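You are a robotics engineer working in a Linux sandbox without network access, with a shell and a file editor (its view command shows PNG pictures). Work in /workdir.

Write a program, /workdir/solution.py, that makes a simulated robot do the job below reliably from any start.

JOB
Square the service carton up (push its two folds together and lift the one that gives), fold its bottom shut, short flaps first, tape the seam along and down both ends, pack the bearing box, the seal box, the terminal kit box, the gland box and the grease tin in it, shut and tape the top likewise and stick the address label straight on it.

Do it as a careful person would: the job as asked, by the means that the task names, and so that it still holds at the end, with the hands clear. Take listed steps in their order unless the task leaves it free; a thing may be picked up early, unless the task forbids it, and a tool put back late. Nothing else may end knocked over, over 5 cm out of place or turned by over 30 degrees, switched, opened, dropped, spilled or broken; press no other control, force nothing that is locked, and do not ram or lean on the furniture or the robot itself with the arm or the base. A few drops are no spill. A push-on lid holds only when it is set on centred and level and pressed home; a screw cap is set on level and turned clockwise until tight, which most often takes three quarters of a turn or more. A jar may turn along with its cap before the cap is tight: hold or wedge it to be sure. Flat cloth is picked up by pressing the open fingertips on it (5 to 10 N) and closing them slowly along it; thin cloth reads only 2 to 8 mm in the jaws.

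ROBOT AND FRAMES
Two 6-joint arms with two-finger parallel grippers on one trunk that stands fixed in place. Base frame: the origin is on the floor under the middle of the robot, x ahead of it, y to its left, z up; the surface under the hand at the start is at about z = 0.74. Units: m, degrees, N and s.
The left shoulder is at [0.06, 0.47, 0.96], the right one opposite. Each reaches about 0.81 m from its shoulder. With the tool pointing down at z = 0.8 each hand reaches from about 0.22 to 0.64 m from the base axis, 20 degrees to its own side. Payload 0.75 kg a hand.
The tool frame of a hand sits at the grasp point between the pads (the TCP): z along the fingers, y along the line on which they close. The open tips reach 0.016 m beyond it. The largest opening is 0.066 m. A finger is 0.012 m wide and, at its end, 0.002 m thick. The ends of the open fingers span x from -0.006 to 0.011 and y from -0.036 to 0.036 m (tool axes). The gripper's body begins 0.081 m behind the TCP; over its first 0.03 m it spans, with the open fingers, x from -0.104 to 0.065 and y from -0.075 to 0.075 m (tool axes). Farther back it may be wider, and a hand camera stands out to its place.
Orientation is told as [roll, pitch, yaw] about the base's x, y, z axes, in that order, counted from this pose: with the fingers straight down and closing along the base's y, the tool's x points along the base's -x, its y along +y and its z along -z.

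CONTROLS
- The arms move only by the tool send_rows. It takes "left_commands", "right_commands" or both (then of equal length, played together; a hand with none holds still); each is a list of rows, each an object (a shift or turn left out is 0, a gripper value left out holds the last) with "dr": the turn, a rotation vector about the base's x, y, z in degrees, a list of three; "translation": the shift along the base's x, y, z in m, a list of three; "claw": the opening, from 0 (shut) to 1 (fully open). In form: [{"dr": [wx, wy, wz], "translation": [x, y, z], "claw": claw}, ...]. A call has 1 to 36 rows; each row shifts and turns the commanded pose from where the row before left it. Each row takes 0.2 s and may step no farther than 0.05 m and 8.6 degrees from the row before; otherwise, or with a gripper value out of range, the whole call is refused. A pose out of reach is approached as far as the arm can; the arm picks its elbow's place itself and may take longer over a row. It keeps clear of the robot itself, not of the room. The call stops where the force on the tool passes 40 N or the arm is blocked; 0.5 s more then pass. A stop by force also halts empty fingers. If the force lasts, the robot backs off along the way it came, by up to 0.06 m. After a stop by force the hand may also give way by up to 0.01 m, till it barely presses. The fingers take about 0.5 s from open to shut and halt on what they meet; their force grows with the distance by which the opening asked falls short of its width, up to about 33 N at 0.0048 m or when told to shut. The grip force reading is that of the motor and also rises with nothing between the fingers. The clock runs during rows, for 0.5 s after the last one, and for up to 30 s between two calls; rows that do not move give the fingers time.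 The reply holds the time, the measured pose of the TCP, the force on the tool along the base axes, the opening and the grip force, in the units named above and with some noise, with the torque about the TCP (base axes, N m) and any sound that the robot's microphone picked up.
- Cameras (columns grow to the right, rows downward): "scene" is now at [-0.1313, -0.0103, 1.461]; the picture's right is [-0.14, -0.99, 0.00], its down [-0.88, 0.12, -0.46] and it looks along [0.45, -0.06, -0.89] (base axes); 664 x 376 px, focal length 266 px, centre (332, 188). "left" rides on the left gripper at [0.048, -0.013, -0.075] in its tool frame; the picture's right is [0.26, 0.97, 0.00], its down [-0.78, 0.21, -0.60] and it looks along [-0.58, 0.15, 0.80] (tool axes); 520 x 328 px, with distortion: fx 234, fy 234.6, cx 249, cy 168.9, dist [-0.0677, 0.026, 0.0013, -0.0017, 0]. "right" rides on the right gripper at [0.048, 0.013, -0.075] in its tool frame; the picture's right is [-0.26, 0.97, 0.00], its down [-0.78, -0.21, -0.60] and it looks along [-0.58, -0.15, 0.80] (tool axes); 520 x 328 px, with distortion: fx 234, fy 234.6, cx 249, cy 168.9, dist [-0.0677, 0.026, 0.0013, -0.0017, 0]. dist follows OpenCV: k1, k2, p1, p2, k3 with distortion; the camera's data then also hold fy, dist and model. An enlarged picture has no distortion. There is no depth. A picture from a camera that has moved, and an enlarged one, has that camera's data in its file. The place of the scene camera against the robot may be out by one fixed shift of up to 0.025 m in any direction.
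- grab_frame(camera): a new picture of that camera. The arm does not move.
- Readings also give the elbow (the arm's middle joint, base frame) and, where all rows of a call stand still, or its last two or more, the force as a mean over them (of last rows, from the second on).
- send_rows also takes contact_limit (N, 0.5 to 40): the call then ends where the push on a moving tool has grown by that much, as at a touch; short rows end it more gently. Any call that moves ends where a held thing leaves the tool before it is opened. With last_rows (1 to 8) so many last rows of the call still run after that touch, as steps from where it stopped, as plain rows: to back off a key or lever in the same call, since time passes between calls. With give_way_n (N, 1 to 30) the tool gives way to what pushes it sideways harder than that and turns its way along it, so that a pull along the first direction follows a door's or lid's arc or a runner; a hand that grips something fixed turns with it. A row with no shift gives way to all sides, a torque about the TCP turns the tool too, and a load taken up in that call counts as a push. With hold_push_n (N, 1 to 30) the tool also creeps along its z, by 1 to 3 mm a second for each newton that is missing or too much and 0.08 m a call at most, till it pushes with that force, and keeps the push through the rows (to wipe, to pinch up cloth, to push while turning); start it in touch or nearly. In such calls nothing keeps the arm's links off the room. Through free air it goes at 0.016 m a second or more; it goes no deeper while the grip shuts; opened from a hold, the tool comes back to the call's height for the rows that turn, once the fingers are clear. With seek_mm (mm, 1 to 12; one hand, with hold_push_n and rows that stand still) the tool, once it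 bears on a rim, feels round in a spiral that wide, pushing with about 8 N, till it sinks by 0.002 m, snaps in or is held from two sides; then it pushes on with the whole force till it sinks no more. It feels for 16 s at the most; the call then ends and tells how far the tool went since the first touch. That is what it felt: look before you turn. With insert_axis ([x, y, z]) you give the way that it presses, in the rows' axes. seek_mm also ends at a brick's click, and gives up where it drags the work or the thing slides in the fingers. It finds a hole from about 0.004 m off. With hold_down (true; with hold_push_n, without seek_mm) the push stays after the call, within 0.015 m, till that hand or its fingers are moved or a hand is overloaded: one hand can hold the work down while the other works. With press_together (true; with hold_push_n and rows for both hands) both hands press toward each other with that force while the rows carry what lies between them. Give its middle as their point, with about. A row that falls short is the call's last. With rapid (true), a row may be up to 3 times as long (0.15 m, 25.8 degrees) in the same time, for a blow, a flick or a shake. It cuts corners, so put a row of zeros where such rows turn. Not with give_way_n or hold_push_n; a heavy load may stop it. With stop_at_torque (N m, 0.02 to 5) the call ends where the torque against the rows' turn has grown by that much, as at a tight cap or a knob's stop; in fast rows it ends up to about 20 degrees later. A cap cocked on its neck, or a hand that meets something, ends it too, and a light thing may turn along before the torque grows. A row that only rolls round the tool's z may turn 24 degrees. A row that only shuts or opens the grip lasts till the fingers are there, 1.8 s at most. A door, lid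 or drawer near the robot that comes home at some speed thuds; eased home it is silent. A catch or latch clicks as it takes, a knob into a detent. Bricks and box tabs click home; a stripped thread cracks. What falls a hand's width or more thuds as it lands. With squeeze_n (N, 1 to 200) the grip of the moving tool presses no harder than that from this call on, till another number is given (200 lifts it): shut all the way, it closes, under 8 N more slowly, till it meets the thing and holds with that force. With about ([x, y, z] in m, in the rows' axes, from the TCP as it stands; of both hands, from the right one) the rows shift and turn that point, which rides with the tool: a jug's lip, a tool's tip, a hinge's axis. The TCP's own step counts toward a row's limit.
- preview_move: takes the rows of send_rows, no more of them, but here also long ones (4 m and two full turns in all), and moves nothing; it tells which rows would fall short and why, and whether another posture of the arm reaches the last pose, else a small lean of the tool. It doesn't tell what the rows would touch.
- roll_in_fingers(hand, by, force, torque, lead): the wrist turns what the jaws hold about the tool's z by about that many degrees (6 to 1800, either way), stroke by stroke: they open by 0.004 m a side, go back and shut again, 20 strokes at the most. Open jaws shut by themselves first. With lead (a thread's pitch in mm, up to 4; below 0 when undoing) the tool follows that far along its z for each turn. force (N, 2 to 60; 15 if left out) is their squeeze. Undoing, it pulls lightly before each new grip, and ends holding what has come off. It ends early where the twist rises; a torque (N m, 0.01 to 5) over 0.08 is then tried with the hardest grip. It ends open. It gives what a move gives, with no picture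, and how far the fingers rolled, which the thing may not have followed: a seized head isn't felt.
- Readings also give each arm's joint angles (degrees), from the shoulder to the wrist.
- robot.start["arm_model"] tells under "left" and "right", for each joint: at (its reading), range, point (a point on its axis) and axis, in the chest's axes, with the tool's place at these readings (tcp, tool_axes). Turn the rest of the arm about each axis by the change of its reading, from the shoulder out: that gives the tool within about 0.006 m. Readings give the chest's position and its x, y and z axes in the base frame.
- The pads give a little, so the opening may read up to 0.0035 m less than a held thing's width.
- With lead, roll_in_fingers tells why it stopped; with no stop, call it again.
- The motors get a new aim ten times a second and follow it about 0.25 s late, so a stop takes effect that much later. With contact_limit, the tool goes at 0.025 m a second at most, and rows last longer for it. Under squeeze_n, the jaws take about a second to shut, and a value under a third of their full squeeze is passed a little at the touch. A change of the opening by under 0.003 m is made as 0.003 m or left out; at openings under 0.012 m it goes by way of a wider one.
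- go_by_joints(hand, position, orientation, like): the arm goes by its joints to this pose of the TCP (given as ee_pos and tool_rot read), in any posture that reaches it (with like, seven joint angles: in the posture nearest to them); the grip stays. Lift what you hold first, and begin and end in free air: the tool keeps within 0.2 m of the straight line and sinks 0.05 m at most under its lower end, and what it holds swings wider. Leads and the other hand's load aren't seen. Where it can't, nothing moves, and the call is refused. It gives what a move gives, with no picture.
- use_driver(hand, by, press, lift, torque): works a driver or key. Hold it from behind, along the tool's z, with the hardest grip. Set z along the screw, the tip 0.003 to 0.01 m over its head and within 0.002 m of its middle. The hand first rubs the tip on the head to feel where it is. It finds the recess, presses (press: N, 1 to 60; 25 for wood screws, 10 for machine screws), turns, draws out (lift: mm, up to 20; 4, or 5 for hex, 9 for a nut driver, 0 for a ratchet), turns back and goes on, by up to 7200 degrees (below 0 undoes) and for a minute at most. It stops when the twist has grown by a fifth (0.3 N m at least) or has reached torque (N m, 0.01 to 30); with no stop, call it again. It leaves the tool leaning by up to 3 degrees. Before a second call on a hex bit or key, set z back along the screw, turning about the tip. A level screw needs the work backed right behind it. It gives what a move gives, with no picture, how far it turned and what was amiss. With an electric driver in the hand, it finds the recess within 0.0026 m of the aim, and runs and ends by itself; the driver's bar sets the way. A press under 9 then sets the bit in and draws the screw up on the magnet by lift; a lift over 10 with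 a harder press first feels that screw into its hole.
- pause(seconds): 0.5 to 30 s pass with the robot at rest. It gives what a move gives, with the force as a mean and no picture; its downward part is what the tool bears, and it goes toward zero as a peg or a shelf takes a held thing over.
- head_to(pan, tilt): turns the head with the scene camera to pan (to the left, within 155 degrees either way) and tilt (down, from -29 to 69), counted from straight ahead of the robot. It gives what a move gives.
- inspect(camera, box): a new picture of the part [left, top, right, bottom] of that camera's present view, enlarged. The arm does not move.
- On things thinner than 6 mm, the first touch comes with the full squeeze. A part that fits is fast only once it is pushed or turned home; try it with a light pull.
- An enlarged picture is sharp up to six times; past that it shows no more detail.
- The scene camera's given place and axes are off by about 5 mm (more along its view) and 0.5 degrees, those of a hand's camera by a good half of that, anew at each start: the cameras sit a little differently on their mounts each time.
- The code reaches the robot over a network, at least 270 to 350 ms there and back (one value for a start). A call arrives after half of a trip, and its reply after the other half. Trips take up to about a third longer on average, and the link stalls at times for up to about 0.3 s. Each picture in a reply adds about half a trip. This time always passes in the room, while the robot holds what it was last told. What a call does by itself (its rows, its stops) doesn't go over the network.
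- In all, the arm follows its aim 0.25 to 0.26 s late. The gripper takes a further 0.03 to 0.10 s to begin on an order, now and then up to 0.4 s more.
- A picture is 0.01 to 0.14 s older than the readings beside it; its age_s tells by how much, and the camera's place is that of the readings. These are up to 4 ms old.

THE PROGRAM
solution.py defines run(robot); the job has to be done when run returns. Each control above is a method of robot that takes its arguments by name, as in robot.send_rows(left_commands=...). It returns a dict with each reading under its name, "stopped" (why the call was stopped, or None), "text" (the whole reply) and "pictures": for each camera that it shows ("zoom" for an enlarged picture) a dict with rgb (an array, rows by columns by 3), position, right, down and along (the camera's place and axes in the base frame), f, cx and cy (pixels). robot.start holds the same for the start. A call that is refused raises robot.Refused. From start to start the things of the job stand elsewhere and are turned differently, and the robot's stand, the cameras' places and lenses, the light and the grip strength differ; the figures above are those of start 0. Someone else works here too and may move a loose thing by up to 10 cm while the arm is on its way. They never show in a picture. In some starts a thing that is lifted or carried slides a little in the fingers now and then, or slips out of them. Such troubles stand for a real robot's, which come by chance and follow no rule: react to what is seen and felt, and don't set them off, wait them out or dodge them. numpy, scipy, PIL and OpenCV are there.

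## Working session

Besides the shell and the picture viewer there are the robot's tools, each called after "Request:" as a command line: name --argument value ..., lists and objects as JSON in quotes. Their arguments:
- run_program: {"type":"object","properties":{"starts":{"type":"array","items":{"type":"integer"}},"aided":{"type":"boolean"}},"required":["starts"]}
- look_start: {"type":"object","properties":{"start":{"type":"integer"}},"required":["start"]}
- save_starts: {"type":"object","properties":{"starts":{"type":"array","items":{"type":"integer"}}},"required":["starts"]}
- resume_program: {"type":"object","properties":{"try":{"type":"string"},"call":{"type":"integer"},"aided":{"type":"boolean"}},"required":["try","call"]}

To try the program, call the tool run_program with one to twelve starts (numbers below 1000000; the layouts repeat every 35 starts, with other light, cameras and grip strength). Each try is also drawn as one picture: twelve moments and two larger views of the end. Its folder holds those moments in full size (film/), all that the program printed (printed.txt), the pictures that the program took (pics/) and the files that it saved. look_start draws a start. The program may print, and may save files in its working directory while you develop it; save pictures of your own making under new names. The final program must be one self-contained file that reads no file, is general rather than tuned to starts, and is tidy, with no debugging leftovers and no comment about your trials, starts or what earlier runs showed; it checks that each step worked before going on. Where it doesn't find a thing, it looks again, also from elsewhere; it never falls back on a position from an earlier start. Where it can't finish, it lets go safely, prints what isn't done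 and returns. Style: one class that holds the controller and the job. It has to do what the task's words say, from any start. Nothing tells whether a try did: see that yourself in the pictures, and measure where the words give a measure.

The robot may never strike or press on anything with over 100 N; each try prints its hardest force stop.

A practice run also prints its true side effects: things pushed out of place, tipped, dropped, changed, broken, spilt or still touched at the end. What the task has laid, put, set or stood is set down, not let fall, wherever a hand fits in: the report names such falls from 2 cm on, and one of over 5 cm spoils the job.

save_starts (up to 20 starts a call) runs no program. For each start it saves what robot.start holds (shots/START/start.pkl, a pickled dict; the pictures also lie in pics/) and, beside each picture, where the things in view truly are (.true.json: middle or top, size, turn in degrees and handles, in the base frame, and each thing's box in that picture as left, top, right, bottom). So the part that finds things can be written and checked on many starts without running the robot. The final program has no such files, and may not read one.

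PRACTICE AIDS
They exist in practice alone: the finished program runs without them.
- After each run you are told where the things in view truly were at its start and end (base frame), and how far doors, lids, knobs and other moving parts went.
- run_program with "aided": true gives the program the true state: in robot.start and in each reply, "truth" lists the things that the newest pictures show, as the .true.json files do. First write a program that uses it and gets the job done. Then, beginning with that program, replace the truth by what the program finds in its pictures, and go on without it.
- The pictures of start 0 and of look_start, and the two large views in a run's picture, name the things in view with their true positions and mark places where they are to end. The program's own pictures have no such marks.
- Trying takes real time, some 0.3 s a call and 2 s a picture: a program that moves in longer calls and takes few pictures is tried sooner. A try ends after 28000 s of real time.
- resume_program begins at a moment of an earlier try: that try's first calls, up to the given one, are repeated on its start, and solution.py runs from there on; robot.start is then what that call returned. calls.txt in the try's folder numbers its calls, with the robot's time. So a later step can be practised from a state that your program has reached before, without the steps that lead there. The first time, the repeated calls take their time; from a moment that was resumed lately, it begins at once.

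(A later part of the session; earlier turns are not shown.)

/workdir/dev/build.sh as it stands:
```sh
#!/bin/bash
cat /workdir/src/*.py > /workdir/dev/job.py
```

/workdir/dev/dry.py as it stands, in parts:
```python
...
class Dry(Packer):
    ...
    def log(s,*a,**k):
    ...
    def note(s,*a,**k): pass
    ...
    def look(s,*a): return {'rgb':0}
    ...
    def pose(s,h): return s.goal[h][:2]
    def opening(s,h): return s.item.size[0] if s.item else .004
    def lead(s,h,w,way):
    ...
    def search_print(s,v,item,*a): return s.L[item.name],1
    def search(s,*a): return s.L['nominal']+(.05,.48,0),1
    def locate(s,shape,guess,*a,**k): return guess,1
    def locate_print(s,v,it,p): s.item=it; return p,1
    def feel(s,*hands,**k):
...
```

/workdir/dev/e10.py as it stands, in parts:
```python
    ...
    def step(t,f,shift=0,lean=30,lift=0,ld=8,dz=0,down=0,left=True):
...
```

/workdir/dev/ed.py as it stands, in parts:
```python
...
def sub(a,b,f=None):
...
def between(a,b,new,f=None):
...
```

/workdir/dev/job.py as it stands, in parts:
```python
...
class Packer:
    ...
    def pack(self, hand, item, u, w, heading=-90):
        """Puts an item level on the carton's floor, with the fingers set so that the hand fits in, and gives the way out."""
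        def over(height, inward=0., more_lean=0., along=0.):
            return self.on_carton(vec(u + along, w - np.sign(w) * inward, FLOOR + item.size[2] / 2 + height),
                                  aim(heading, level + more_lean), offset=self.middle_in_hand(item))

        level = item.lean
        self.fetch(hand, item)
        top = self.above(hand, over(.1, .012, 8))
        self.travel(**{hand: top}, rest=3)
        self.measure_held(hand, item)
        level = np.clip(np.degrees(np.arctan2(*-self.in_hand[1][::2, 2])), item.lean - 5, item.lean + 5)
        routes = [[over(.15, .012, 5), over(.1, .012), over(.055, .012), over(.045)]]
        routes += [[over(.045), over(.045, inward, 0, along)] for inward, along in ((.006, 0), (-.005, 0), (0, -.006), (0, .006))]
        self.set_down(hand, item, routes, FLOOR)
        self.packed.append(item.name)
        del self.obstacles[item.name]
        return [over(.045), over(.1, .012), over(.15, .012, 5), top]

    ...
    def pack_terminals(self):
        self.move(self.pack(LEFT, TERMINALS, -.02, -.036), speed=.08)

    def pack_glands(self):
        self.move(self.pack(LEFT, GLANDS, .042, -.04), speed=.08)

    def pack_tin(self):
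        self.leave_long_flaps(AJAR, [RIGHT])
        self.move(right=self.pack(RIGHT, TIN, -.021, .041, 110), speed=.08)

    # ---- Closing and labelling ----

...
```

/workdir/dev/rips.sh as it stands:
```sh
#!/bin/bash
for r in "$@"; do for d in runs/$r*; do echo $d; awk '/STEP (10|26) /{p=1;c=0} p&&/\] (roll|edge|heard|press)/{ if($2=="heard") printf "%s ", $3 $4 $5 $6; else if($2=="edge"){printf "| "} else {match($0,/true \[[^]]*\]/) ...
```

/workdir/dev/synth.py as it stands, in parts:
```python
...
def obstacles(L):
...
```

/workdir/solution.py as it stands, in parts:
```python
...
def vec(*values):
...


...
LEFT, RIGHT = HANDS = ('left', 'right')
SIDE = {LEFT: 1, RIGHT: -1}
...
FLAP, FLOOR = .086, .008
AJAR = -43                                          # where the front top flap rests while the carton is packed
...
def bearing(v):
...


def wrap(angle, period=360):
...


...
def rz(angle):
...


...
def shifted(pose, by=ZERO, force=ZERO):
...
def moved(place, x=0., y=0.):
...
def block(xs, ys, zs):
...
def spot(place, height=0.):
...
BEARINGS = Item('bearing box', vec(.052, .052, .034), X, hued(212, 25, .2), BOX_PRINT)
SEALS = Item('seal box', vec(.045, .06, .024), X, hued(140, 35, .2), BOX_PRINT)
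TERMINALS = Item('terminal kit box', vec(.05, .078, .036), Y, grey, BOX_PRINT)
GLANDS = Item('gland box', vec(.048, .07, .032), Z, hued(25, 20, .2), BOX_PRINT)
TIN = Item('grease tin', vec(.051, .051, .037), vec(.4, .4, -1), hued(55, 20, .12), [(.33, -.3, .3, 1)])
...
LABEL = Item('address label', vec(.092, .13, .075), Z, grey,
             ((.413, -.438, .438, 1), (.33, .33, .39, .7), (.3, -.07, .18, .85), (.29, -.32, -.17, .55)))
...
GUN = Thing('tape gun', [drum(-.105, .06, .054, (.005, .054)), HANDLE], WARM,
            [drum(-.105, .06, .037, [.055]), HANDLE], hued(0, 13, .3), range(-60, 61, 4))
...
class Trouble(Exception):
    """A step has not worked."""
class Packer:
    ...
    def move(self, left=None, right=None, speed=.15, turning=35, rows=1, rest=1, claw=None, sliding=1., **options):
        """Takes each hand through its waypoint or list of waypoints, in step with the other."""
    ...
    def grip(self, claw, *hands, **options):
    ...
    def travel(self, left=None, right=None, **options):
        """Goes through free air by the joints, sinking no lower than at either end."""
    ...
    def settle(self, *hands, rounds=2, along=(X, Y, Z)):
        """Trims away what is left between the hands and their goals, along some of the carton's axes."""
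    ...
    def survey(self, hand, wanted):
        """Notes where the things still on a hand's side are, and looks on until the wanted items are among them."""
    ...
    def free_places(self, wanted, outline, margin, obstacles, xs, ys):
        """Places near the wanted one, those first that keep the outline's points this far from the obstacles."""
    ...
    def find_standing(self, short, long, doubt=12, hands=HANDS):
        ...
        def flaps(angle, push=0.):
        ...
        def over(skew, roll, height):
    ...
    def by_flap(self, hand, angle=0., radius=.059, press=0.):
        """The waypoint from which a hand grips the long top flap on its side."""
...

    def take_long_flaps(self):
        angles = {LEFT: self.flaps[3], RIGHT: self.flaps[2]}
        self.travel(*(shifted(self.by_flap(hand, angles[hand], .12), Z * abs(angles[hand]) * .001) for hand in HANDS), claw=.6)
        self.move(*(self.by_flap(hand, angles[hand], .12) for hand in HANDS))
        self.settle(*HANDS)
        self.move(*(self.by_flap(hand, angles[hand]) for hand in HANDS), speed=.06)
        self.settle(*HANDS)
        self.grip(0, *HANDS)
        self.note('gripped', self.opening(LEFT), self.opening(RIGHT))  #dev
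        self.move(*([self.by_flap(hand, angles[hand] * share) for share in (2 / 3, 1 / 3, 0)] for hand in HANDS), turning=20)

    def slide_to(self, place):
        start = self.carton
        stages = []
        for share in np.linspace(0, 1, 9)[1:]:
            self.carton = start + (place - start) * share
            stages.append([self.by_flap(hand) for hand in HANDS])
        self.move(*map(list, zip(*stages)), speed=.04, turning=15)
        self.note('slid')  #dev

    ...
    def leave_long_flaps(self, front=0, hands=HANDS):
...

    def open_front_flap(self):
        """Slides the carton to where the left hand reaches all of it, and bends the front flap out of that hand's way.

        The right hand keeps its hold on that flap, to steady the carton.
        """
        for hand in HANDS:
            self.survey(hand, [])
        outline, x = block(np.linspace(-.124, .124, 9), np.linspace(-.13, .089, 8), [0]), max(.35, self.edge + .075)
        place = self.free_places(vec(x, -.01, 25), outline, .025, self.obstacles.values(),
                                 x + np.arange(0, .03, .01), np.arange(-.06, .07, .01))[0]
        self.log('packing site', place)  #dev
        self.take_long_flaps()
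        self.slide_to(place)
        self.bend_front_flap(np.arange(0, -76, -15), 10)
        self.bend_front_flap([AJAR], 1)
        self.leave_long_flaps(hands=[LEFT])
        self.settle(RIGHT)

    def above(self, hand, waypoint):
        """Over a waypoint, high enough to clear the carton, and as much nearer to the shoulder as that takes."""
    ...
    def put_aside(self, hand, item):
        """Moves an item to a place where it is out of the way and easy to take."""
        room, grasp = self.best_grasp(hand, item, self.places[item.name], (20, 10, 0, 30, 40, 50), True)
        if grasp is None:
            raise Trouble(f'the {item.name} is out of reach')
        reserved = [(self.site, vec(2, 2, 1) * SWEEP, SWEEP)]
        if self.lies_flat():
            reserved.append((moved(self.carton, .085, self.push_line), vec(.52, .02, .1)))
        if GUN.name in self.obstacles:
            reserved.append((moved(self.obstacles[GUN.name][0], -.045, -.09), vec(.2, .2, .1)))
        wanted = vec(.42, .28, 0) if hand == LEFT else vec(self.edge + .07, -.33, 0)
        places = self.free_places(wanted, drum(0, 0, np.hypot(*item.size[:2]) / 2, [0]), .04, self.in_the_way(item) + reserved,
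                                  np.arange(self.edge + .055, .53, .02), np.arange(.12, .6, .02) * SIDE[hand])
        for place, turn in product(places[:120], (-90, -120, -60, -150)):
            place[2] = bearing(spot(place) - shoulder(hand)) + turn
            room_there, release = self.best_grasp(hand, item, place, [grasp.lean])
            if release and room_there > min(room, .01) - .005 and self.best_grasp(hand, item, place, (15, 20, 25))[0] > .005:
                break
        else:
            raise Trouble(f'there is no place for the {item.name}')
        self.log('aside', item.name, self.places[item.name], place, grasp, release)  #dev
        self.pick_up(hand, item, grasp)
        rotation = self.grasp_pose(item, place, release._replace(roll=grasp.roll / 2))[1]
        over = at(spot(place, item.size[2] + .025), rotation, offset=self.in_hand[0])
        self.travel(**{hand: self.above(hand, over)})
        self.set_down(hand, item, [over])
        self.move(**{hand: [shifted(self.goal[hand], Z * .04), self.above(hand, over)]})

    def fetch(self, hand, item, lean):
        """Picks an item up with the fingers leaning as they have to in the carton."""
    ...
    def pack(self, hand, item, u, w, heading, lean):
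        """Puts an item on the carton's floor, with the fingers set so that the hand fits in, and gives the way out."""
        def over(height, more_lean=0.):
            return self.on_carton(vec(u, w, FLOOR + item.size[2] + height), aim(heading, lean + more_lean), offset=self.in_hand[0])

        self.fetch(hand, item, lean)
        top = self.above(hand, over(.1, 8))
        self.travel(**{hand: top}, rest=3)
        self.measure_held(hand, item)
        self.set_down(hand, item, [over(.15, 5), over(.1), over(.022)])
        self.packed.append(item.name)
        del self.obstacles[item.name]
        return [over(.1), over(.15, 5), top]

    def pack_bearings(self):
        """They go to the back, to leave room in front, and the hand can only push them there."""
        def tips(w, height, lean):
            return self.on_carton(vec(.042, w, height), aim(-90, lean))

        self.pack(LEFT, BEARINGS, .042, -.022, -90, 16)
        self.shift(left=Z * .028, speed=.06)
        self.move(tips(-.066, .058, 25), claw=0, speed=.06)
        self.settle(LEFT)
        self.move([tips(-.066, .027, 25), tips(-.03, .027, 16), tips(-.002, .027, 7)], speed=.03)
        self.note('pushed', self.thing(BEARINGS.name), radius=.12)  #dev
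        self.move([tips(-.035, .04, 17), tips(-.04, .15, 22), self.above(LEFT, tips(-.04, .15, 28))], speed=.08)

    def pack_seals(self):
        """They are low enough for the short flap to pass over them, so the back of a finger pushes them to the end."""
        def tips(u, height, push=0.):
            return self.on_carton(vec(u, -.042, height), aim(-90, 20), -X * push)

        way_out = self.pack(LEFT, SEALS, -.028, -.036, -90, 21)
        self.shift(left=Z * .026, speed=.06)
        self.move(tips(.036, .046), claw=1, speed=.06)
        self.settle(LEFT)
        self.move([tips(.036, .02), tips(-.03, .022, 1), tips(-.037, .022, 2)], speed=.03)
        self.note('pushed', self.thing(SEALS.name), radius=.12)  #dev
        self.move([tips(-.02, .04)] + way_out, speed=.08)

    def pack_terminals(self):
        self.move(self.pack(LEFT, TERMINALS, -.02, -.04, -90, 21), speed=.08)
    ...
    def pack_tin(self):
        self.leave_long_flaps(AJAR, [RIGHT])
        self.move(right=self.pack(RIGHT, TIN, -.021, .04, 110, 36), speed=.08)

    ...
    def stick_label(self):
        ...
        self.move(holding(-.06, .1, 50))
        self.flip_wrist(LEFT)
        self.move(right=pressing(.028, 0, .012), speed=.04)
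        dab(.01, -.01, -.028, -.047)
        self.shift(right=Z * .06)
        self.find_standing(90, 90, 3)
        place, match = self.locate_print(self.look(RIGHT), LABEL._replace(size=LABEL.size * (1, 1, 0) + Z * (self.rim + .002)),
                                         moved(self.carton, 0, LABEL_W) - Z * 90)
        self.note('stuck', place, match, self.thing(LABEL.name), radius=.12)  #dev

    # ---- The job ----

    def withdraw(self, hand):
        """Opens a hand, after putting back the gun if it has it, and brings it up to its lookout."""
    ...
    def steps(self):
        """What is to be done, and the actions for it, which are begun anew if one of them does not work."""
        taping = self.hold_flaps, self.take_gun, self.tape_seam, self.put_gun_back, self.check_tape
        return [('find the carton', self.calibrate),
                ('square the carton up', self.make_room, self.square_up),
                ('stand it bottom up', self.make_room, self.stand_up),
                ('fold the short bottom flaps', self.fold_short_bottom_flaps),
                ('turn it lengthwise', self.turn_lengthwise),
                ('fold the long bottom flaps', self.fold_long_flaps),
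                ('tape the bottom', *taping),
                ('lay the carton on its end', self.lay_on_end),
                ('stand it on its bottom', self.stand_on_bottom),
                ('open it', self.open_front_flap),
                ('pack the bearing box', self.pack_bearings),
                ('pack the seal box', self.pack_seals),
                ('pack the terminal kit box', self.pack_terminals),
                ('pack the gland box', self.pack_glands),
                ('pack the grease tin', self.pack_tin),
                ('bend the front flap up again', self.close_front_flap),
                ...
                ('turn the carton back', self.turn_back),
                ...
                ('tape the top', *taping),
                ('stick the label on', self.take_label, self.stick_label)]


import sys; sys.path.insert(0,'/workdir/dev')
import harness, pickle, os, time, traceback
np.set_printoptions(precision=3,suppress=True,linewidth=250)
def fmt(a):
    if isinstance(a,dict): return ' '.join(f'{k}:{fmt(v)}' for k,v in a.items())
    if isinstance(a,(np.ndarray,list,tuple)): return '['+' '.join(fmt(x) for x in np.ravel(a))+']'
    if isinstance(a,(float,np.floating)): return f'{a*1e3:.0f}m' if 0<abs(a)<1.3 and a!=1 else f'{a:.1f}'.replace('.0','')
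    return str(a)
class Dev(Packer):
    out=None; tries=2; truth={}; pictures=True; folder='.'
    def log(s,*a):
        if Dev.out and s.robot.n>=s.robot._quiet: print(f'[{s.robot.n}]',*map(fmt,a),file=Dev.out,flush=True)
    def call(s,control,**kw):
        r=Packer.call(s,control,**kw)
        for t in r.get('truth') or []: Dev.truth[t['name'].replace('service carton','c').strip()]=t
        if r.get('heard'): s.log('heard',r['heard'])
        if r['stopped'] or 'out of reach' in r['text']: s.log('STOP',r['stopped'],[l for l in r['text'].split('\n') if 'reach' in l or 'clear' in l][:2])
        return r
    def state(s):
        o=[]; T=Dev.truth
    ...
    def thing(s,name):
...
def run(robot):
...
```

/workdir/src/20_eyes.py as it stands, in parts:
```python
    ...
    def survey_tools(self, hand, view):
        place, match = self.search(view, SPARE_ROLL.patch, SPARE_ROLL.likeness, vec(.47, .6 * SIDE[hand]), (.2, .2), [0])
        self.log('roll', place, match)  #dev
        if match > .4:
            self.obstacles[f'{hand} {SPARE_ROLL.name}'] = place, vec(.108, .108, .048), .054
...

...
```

```bash
cd /workdir; cat > /tmp/e4.py <<'E'
from ed import *
sub("vec(.47, .6 * SIDE[hand]), (.2, .2), [0])\n        self.log('roll', place, match)  #dev\n","vec(.47, .57 * SIDE[hand] - .05), (.2, .2), [0])\n")
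sub('''        if GUN.name in self.obstacles:
''','''        if hand == RIGHT:
            reserved.append((moved(self.packing_place(), y=-.05), vec(.28, .25, .1)))
        if GUN.name in self.obstacles:
''')
between("    def take_long_flaps(self):","    def slide_to",'''    def grip_long_flaps(self, *hands):
        def by_flaps(radius, lift=0.):
            return {hand: shifted(self.by_flap(hand, angles[hand], radius), Z * abs(angles[hand]) * lift) for hand in hands}

        angles = {LEFT: self.flaps[3], RIGHT: self.flaps[2]}
        self.travel(**by_flaps(.12, .001), claw=.6)
        self.move(**by_flaps(.12))
        self.settle(*hands)
        self.move(**by_flaps(.059), speed=.06)
        self.settle(*hands)
        self.grip(0, *hands)
        self.note('gripped', self.opening(LEFT), self.opening(RIGHT))  #dev
        return angles

    def take_long_flaps(self):
        angles = self.grip_long_flaps(*HANDS)
        self.move(*([self.by_flap(hand, angles[hand] * share) for share in (2 / 3, 1 / 3, 0)] for hand in HANDS), turning=20)

''')
between("    def open_front_flap(self):","        self.log('packing site'",'''    def packing_place(self):
        """Where the left hand reaches all of the carton's floor."""
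        return vec(self.site[0], -.01, 25)

    def open_front_flap(self):
        """Slides the carton to where it is packed, and bends the front flap out of the left hand's way.

        The right hand keeps its hold on that flap, to steady the carton.
        """
        for hand in HANDS:
            self.survey(hand, [])
        outline = block(np.linspace(-.124, .124, 9), np.linspace(-.13, .089, 8), [0])
        place = self.free_places(self.packing_place(), outline, .025, self.obstacles.values(),
                                 self.site[0] + np.arange(0, .03, .01), np.arange(-.06, .07, .01))[0]
''')
sub('''        self.fetch(hand, item)
        top =''','''        if hand == LEFT and self.opening(RIGHT) > .02:
            self.find_standing(0, (AJAR, 0), 8)
            self.grip_long_flaps(RIGHT)
        self.fetch(hand, item)
        top =''')
sub('''        self.packed.append(item.name)
        del self.obstacles[item.name]
        return [over(.045), over(.1, .012), over(.15, .012, 5), top]
''','''        self.packed.append(item.name)
        del self.obstacles[item.name]
        return [over(.045), over(.1, .012), over(.15, .012, 5), top]

    def check_packed(self, hand, item, u, w):
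        """Looks from over the carton whether the item, last in this hand, lies flat in its place."""
        self.grip(1, hand)
        guess = np.r_[moved(self.carton, u, w)[:2], bearing(self.pose(hand)[1] @ self.in_hand[1][:, 0])]
        place, match = self.locate_print(self.look(hand), item._replace(size=item.size + Z * FLOOR), guess)
        self.log('packed', item.name, (spot(place) - spot(self.carton)) @ rz(self.carton[2]), wrap(place[2] - guess[2]), match, self.thing(item.name))  #dev
        if match < .2:
            raise Trouble(f'the {item.name} does not lie in its place')
''')
sub("self.above(LEFT, tips(-.04, .15, 28))], speed=.08)\n","self.above(LEFT, tips(-.04, .15, 28))], speed=.08)\n        self.check_packed(LEFT, BEARINGS, .042, .036)\n")
sub("+ way_out, speed=.08)\n","+ way_out, speed=.08)\n        self.check_packed(LEFT, SEALS, -.093, -.04)\n")
sub("TERMINALS, -.02, -.036), speed=.08)\n","TERMINALS, -.02, -.036), speed=.08)\n        self.check_packed(LEFT, TERMINALS, -.02, -.036)\n")
sub("GLANDS, .042, -.04), speed=.08)\n","GLANDS, .042, -.04), speed=.08)\n        self.check_packed(LEFT, GLANDS, .042, -.04)\n")
sub("TIN, -.021, .041, 110), speed=.08)\n","TIN, -.021, .041, 110), speed=.08)\n        self.check_packed(RIGHT, TIN, -.021, .041)\n")
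sub("        self.leave_long_flaps(AJAR, [RIGHT])\n","        if self.opening(RIGHT) < .02:\n            self.leave_long_flaps(AJAR, [RIGHT])\n")
sub("""        self.note('stuck', place, match, self.thing(LABEL.name), radius=.12)  #dev
""","""        self.note('stuck', place, match, self.thing(LABEL.name), radius=.12)  #dev
        if match < .7 or abs(wrap(place[2] - self.carton[2], 90)) > 8:
            raise Trouble('the label does not lie flat and straight')
""")
sub("""                ('stick the label on', self.take_label, self.stick_label)]
""","""                ('stick the label on', self.take_label, self.stick_label)]

    def attempt(self, task, *actions):
        \"\"\"Tells whether the actions have worked. A picture that cannot be fitted at all ends them like any other trouble.\"\"\"
        try:
            for action in actions:
                action()
        except (Trouble, ValueError, StopIteration, cv2.error) as trouble:
            print(f'Trying to {task}: {trouble}.')
            return False
        return True

    def work(self):
        steps = self.steps()
        for done, (task, *actions) in enumerate(steps):
            if not (self.attempt(task, *actions) or any(self.attempt(task, self.recover, *actions) for _ in range(3))):
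                for hand in HANDS:
                    self.attempt('let go', lambda: self.withdraw(hand))
                print('Not done:', '; '.join(step[0] for step in steps[done:]))
                return
        print('The carton is packed, taped and labelled.')
""")
E
PYTHONPATH=dev python3 /tmp/e4.py
sed -i "s/    def search(s,\*a): return s.L\['nominal'\]+(.05,.48,0),1/    def search(s,*a): return s.L['nominal']+((.05,.48,0) if a[3][1]>0 else (.01,-.65,0)),1/; s/def opening(s,h): return s.item.size\[0\] if s.item else .004/def opening(s,h): return .004 if not s.item or h==RIGHT and s.jaws[h]==0 and s.item is not TIN else s.item.size[0]/" dev/dry.py
sed -i "s/    def locate_print(s,v,it,p): s.item=it; return p,1/    def locate_print(s,v,it,p): s.item=it; return p,1\n    def check_packed(s,*a): pass/" dev/dry.py
cat > dev/final.py <<'E'
"final.py: writes the self-contained solution.py"
import glob,re
s=''.join(open(f).read() for f in sorted(glob.glob('/workdir/src/*.py')))
s='\n'.join(l for l in s.split('\n') if not l.endswith('#dev')).rstrip()+'\n\n\ndef run(robot):\n    Packer(robot).work()\n'
compile(s,'solution.py','exec'); assert not re.search(r'self\.(log|note|drawn|roller|seen|thing)\(',s)
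open('/workdir/solution.py','w').write(s); open('/workdir/dev/final_solution.py','w').write(s); print(s.count('\n'),'lines')
E
python3 dev/final.py; OMP_NUM_THREADS=1 timeout 550 python3 dev/dry.py -c -q | cut -c1-400
```

```text
1837 lines
make_room               left   stretch 0.576 (10) margin 10 q2 (10)
square_up               right  stretch 0.571 (22) margin 21 q-2 (22)
fold_long_flaps         left   stretch 0.565 (16) margin 26 q-2 (5)
tape_seam               right  stretch 0.536 (16) margin 32 q-2 (22)
tape_seam               left   stretch 0.566 (16) margin 28 q-5 (0)
open_front_flap         right  stretch 0.557 (16) margin 19 q-2 (5)
pack_bearings           left   stretch 0.571 (3) margin 10 q-5 (2)
pack_seals              left   stretch 0.563 (3) margin 9 q-5 (4)
pack_terminals          left   stretch 0.557 (7) margin 10 q-5 (2)
pack_glands             left   stretch 0.571 (3) margin 9 q-5 (3)
close_front_flap        right  stretch 0.562 (22) margin 25 q5 (22)
tape_seamT              right  stretch 0.515 (22) margin 21 q-5 (0)
tape_seamT              left   stretch 0.547 (16) margin 13 q-5 (22)
NEAR lay_on_end left feeder 1 [(0, 4)]
NEAR pack_glands left feeder 1 [(3, 10)]
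```

```bash
cd /workdir; python3 dev/go.py 095_start7 6 -l 12
```

```text
(214, 'send_rows', 'send_rows')
resume 095_start7 214
```

Request:
resume_program --try "095_start7" --call 214 --aided true

```text
start 7: the program ran to its end; ended at 792 s after 181 calls; force stops 0; side effects: none; picture: runs/103_start7/film.png
truly, at the start (base frame, m): service carton middle [0.382, -0.019, 0.742], turned -77.0 degrees; bearing box middle [0.423, 0.303, 0.757], turned 73.0 degrees; service carton inside top [0.338, -0.029, 0.828], turned -77.0 degrees; seal box middle [0.326, 0.26, 0.752], turned 171.0 degrees; terminal kit box middle [0.567, 0.087, 0.758], turned 3.0 degrees; gland box middle [0.33, 0.166, 0.756], turned 176.0 degrees; grease tin middle [0.308, -0.379, 0.758], turned -93.0 degrees; address label middle [0.512, 0.317, 0.815], turned -92.0 degrees; service carton back bottom flap middle [0.329, -0.206, 0.752], turned to 0.0 degrees (shut 90.0, open 0.0); service carton back wall middle [0.42, -0.184, 0.752], turned to 178.0 degrees (shut 90.0, open 0.0); service carton front bottom flap middle [0.29, -0.04, 0.742], turned to 0.0 degrees (shut 90.0, open 0.0); service carton left bottom flap middle [0.286, -0.005, 0.749], turned to 0.0 degrees (shut 90.0, open 0.0); service carton left wall middle [0.374, 0.015, 0.749], turned to 2.0 degrees (shut 90.0, open 0.0); service carton back top flap middle [0.512, -0.163, 0.752], turned to 0.0 degrees (shut 90.0, open 0.0); service carton front top flap middle [0.473, 0.002, 0.742], turned to 0.0 degrees (shut 90.0, open 0.0); service carton left top flap middle [0.461, 0.036, 0.749], turned to 0.0 degrees (shut 90.0, open 0.0)
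truly, at the end (base frame, m): service carton middle [0.326, -0.123, 0.876], turned -29.0 degrees; bearing box middle [0.423, 0.303, 0.757], turned 73.0 degrees; service carton inside top [0.367, -0.047, 0.921], turned -29.0 degrees; seal box middle [0.326, 0.26, 0.752], turned 171.0 degrees; terminal kit box middle [0.567, 0.087, 0.758], turned 3.0 degrees; gland box middle [0.328, 0.181, 0.756], turned 180.0 degrees; grease tin middle [0.308, -0.379, 0.758], turned -93.0 degrees; address label middle [0.512, 0.317, 0.815], turned -92.0 degrees; service carton front bottom flap middle [0.347, -0.085, 0.927], turned to 90.2 degrees (shut 90.0, open 0.0); service carton right bottom flap middle [0.44, -0.085, 0.922], turned to 92.0 degrees (shut 90.0, open 0.0); service carton left bottom flap middle [0.3, -0.012, 0.922], turned to 92.3 degrees (shut 90.0, open 0.0); service carton back bottom flap middle [0.394, -0.012, 0.927], turned to 90.3 degrees (shut 90.0, open 0.0); service carton right wall middle [0.477, -0.107, 0.876], turned to 87.8 degrees (shut 90.0, open 0.0); service carton left wall middle [0.263, 0.01, 0.876], turned to 87.8 degrees (shut 90.0, open 0.0); service carton back wall middle [0.414, 0.026, 0.876], turned to 92.2 degrees (shut 90.0, open 0.0); service carton front top flap middle [0.326, -0.123, 0.783], turned to -0.3 degrees (shut 90.0, open 0.0)
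truly, parts that move: service carton back bottom flap turns from 90 (shut) to 0 (open) degrees: 0 at the start, 0 to 90.4 on the way, 90.3 at the end; service carton back wall turns from 90 (shut) to 0 (open) degrees: 178 at the start, 45 to 178 on the way, 92.2 at the end; service carton front bottom flap turns from 90 (shut) to 0 (open) degrees: 0 at the start, -0.1 to 90.4 on the way, 90.2 at the end; service carton left bottom flap turns from 90 (shut) to 0 (open) degrees: 0 at the start, -40.1 to 151.7 on the way, 92.3 at the end; service carton left wall turns from 90 (shut) to 0 (open) degrees: 2 at the start, 2 to 135 on the way, 87.8 at the end; service carton back top flap turns from 90 (shut) to 0 (open) degrees: 0 at the start, -0.9 to 3.8 on the way, 2.1 at the end; service carton front top flap turns from 90 (shut) to 0 (open) degrees: 0 at the start, -0.3 to 2.4 on the way, -0.3 at the end; service carton left top flap turns from 90 (shut) to 0 (open) degrees: 0 at the start, 0 to 0 on the way, 0 at the end
END 13
```

```bash
cd /workdir; sed -i 's/STEP 10|26/STEP 10|27/; s/STEP (10|26)/STEP (10|27)/' dev/rips.sh; cat dev/rips.sh dev/tapes.py dev/walls.py | cut -c1-260; awk '/STEP 10/,0' runs/103_start7/dbg.txt | cut -c1-150 | awk 'NR>38' | grep -v "^\[[0-9]*\] heard rip$"; grep -c "heard" runs/103_start7/dbg.txt;  grep "heard" runs/103_start7/dbg.txt | tr '\n' ' '
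```

```text
#!/bin/bash
for r in "$@"; do for d in runs/$r*; do echo $d; awk '/STEP (10|27) /{p=1;c=0} p&&/\] (roll|edge|heard|press)/{ if($2=="heard") printf "%s ", $3 $4 $5 $6; else if($2=="edge"){printf "| "} else {match($0,/true \[[^]]*\]/); t=substr($0,RSTART+6,RLENGTH-7); gsub(
"tapes.py run...: top and end walls after each taping, rectified"
import sys; sys.path.insert(0,'/workdir/dev')
import harness,pickle,glob,os
from job import *
def viewat(s,L,i):
    class R:
        Refused=KeyError
        def inspect(_,**k): return harness.unpack(L[i][2])
        grab_frame=inspect
    s.robot=R(); return s.corrected(s.snap(L[i][1]['camera'],L[i][1].get('box')))
def patch(s,v,us,ws,hs):
    p=placed([block(us,ws,np.array(hs)+s.rim)],s.carton)[0].reshape(-1,len(ws),3) if len(hs)==1 else placed([block(us,ws,np.array(hs)+s.rim)],s.carton)[0].reshape(len(ws),len(hs),3).transpose(1,0,2)
    im=np.nan_to_num(sample(v['rgb'],project(v,p))); return np.clip(im*min(2,170/max(np.median(im[...,0]),1)),0,255)
W=np.arange(.05,-.0499,-.001); cols=[]
for d in [d for a in sys.argv[1:] for d in sorted(glob.glob(f'runs/{a}*'),key=lambda d:int(d.split('start')[1]))]:
    L=harness.load(os.path.basename(d)); ck=pickle.load(open(d+'/check.pkl','rb'))
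    for k in (11,27):
        if k not in ck: continue
        n,state,_=pickle.loads(ck[k])
        class R0: start=state['reading']
        s=Packer(R0); s.__dict__.update(state); i=max(j for j in range(n+1) if L[j][0]=='inspect'); v=viewat(s,L,i)
        im=np.vstack([patch(s,v,np.arange(.13,-.125,-.002),W,[0]),np.zeros((2,len(W),3)),patch(s,v,[-.124],W,np.arange(0,-.08,-.001))]).astype('u1')[:,:,::-1].copy()
        cv2.putText(im,d.split('start')[1]+'bt'[k>11],(2,12),0,.45,(255,0,0),1); cols+=[im,im[:,:4]*0]
cv2.imwrite('dev/v.png',cv2.resize(np.hstack(cols),None,fx=1.5,fy=1.5))
"walls.py run...: the bottom pass's far wall, as it faces the robot after the turn-over"
import sys; sys.path.insert(0,'/workdir/dev')
import harness,pickle,glob,os
from job import *
W=np.arange(.06,-.0599,-.001); H=np.arange(.104,-.005,-.001); cols=[]
for d in [d for a in sys.argv[1:] for d in sorted(glob.glob(f'runs/{a}*'),key=lambda d:int(d.split('start')[1]))]:
    L=harness.load(os.path.basename(d)); ck=pickle.load(open(d+'/check.pkl','rb'))
    if 14 not in ck: continue
    n,state,_=pickle.loads(ck[14])
    class R:
        start=state['reading']; Refused=KeyError
        def inspect(_,**k): return harness.unpack(L[i][2])
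    s=Packer(R()); s.__dict__.update(state); i=max(j for j in range(n+1) if L[j][0]=='inspect'); v=s.corrected(s.snap('scene',L[i][1]['box']))
    p=placed([block([-.124],W,H)],s.carton)[0].reshape(len(W),len(H),3).transpose(1,0,2)
    im=np.nan_to_num(sample(v['rgb'],project(v,p))); im=np.clip(im*min(2.5,170/max(np.median(im[:50,:,0]),1)),0,255).astype('u1')[:,:,::-1].copy()
    cv2.putText(im,d.split('start')[1],(2,12),0,.45,(255,0,0),1); cols+=[im,im[:,:4]*0]
cv2.imwrite('dev/v.png',cv2.resize(np.hstack(cols),None,fx=2,fy=2))
[357] roll 4m 4.8 mine [-133m -1m -2m] p19 true [-133m -1m -9m] p22 [368m -50m -29] lag [1m 1m -4m] F10 op22.3
[360] roll 4m 4.2 mine [-129m -1m -23m] p20 true [-132m -7m -31m] p24 [368m -50m -29] lag [-3m 1m -0m] F8 op22.5
[363] roll 4m 3.7 mine [-128m -0m -43m] p24 true [-130m -7m -52m] p28 [368m -50m -29] lag [-4m 0m 2m] F12 op22.5
[366] roll 2m 3.3 mine [-124m 0m -41m] p32 true [-134m -6m -52m] p37 [368m -50m -29] lag [-10m -0m 1m] F20 op23.0
[368] roll 2m 2.4 mine [-121m 1m -40m] p42 true [-132m -5m -50m] p47 [368m -50m -29] lag [-13m -1m -0m] F18 op23.0
[369] heard snap
[370] roll 2m 2.1 mine [-122m 0m -39m] p49 true [-136m -5m -46m] p55 [368m -50m -29] lag [-12m -0m -1m] F16 op23.0
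[372] away mine [-153m 2m -30m] p51 true [-167m -5m -37m] p57 [368m -50m -29] lag [-3m -2m 2m] F12 op23.2
[374] tape gun [1m -0m 0m 151m -1.4 -5.4] 591m | [160m -116m 1115m -32 89]
[376] STEP 11 put_gun_back t 742
[387] STEP 12 check_tape t 777.9
[391] carton [371m -47m -28.9 90 90 89.7 87.9] [527m 620m 856m] | [367m -47m 921m -29 90] bb=90 bt=2 fb=90 lb=92 rb=92 rw=88
[395] tape [616m 638m 617m 470m 474m 485m 501m 512m 519m 532m 547m 564m 573m 578m 583m 454m 461m 458m]
[395] END t 791.5
17
[297] heard rip [303] heard rip [309] heard rip [318] heard rip [320] heard rip [323] heard rip [326] heard rip [335] heard rip, rip [338] heard rip [340] heard rip [343] heard rip, rip [345] heard rip [347] heard rip [355] heard rip [358] heard rip [361] heard rip [369] heard snap 
```

```bash
cd /workdir; sed -i 's/for k in (11,27):/for k in (13,30):/; s/\[k>11\]/[k>13]/' dev/tapes.py; sed -i 's/14 not in ck/15 not in ck/; s/ck\[14\]/ck[15]/' dev/walls.py; sed -i 's/(11|27)/(11|28)/' dev/rips.sh
python3 dev/go.py
```

```text
(no output)
```

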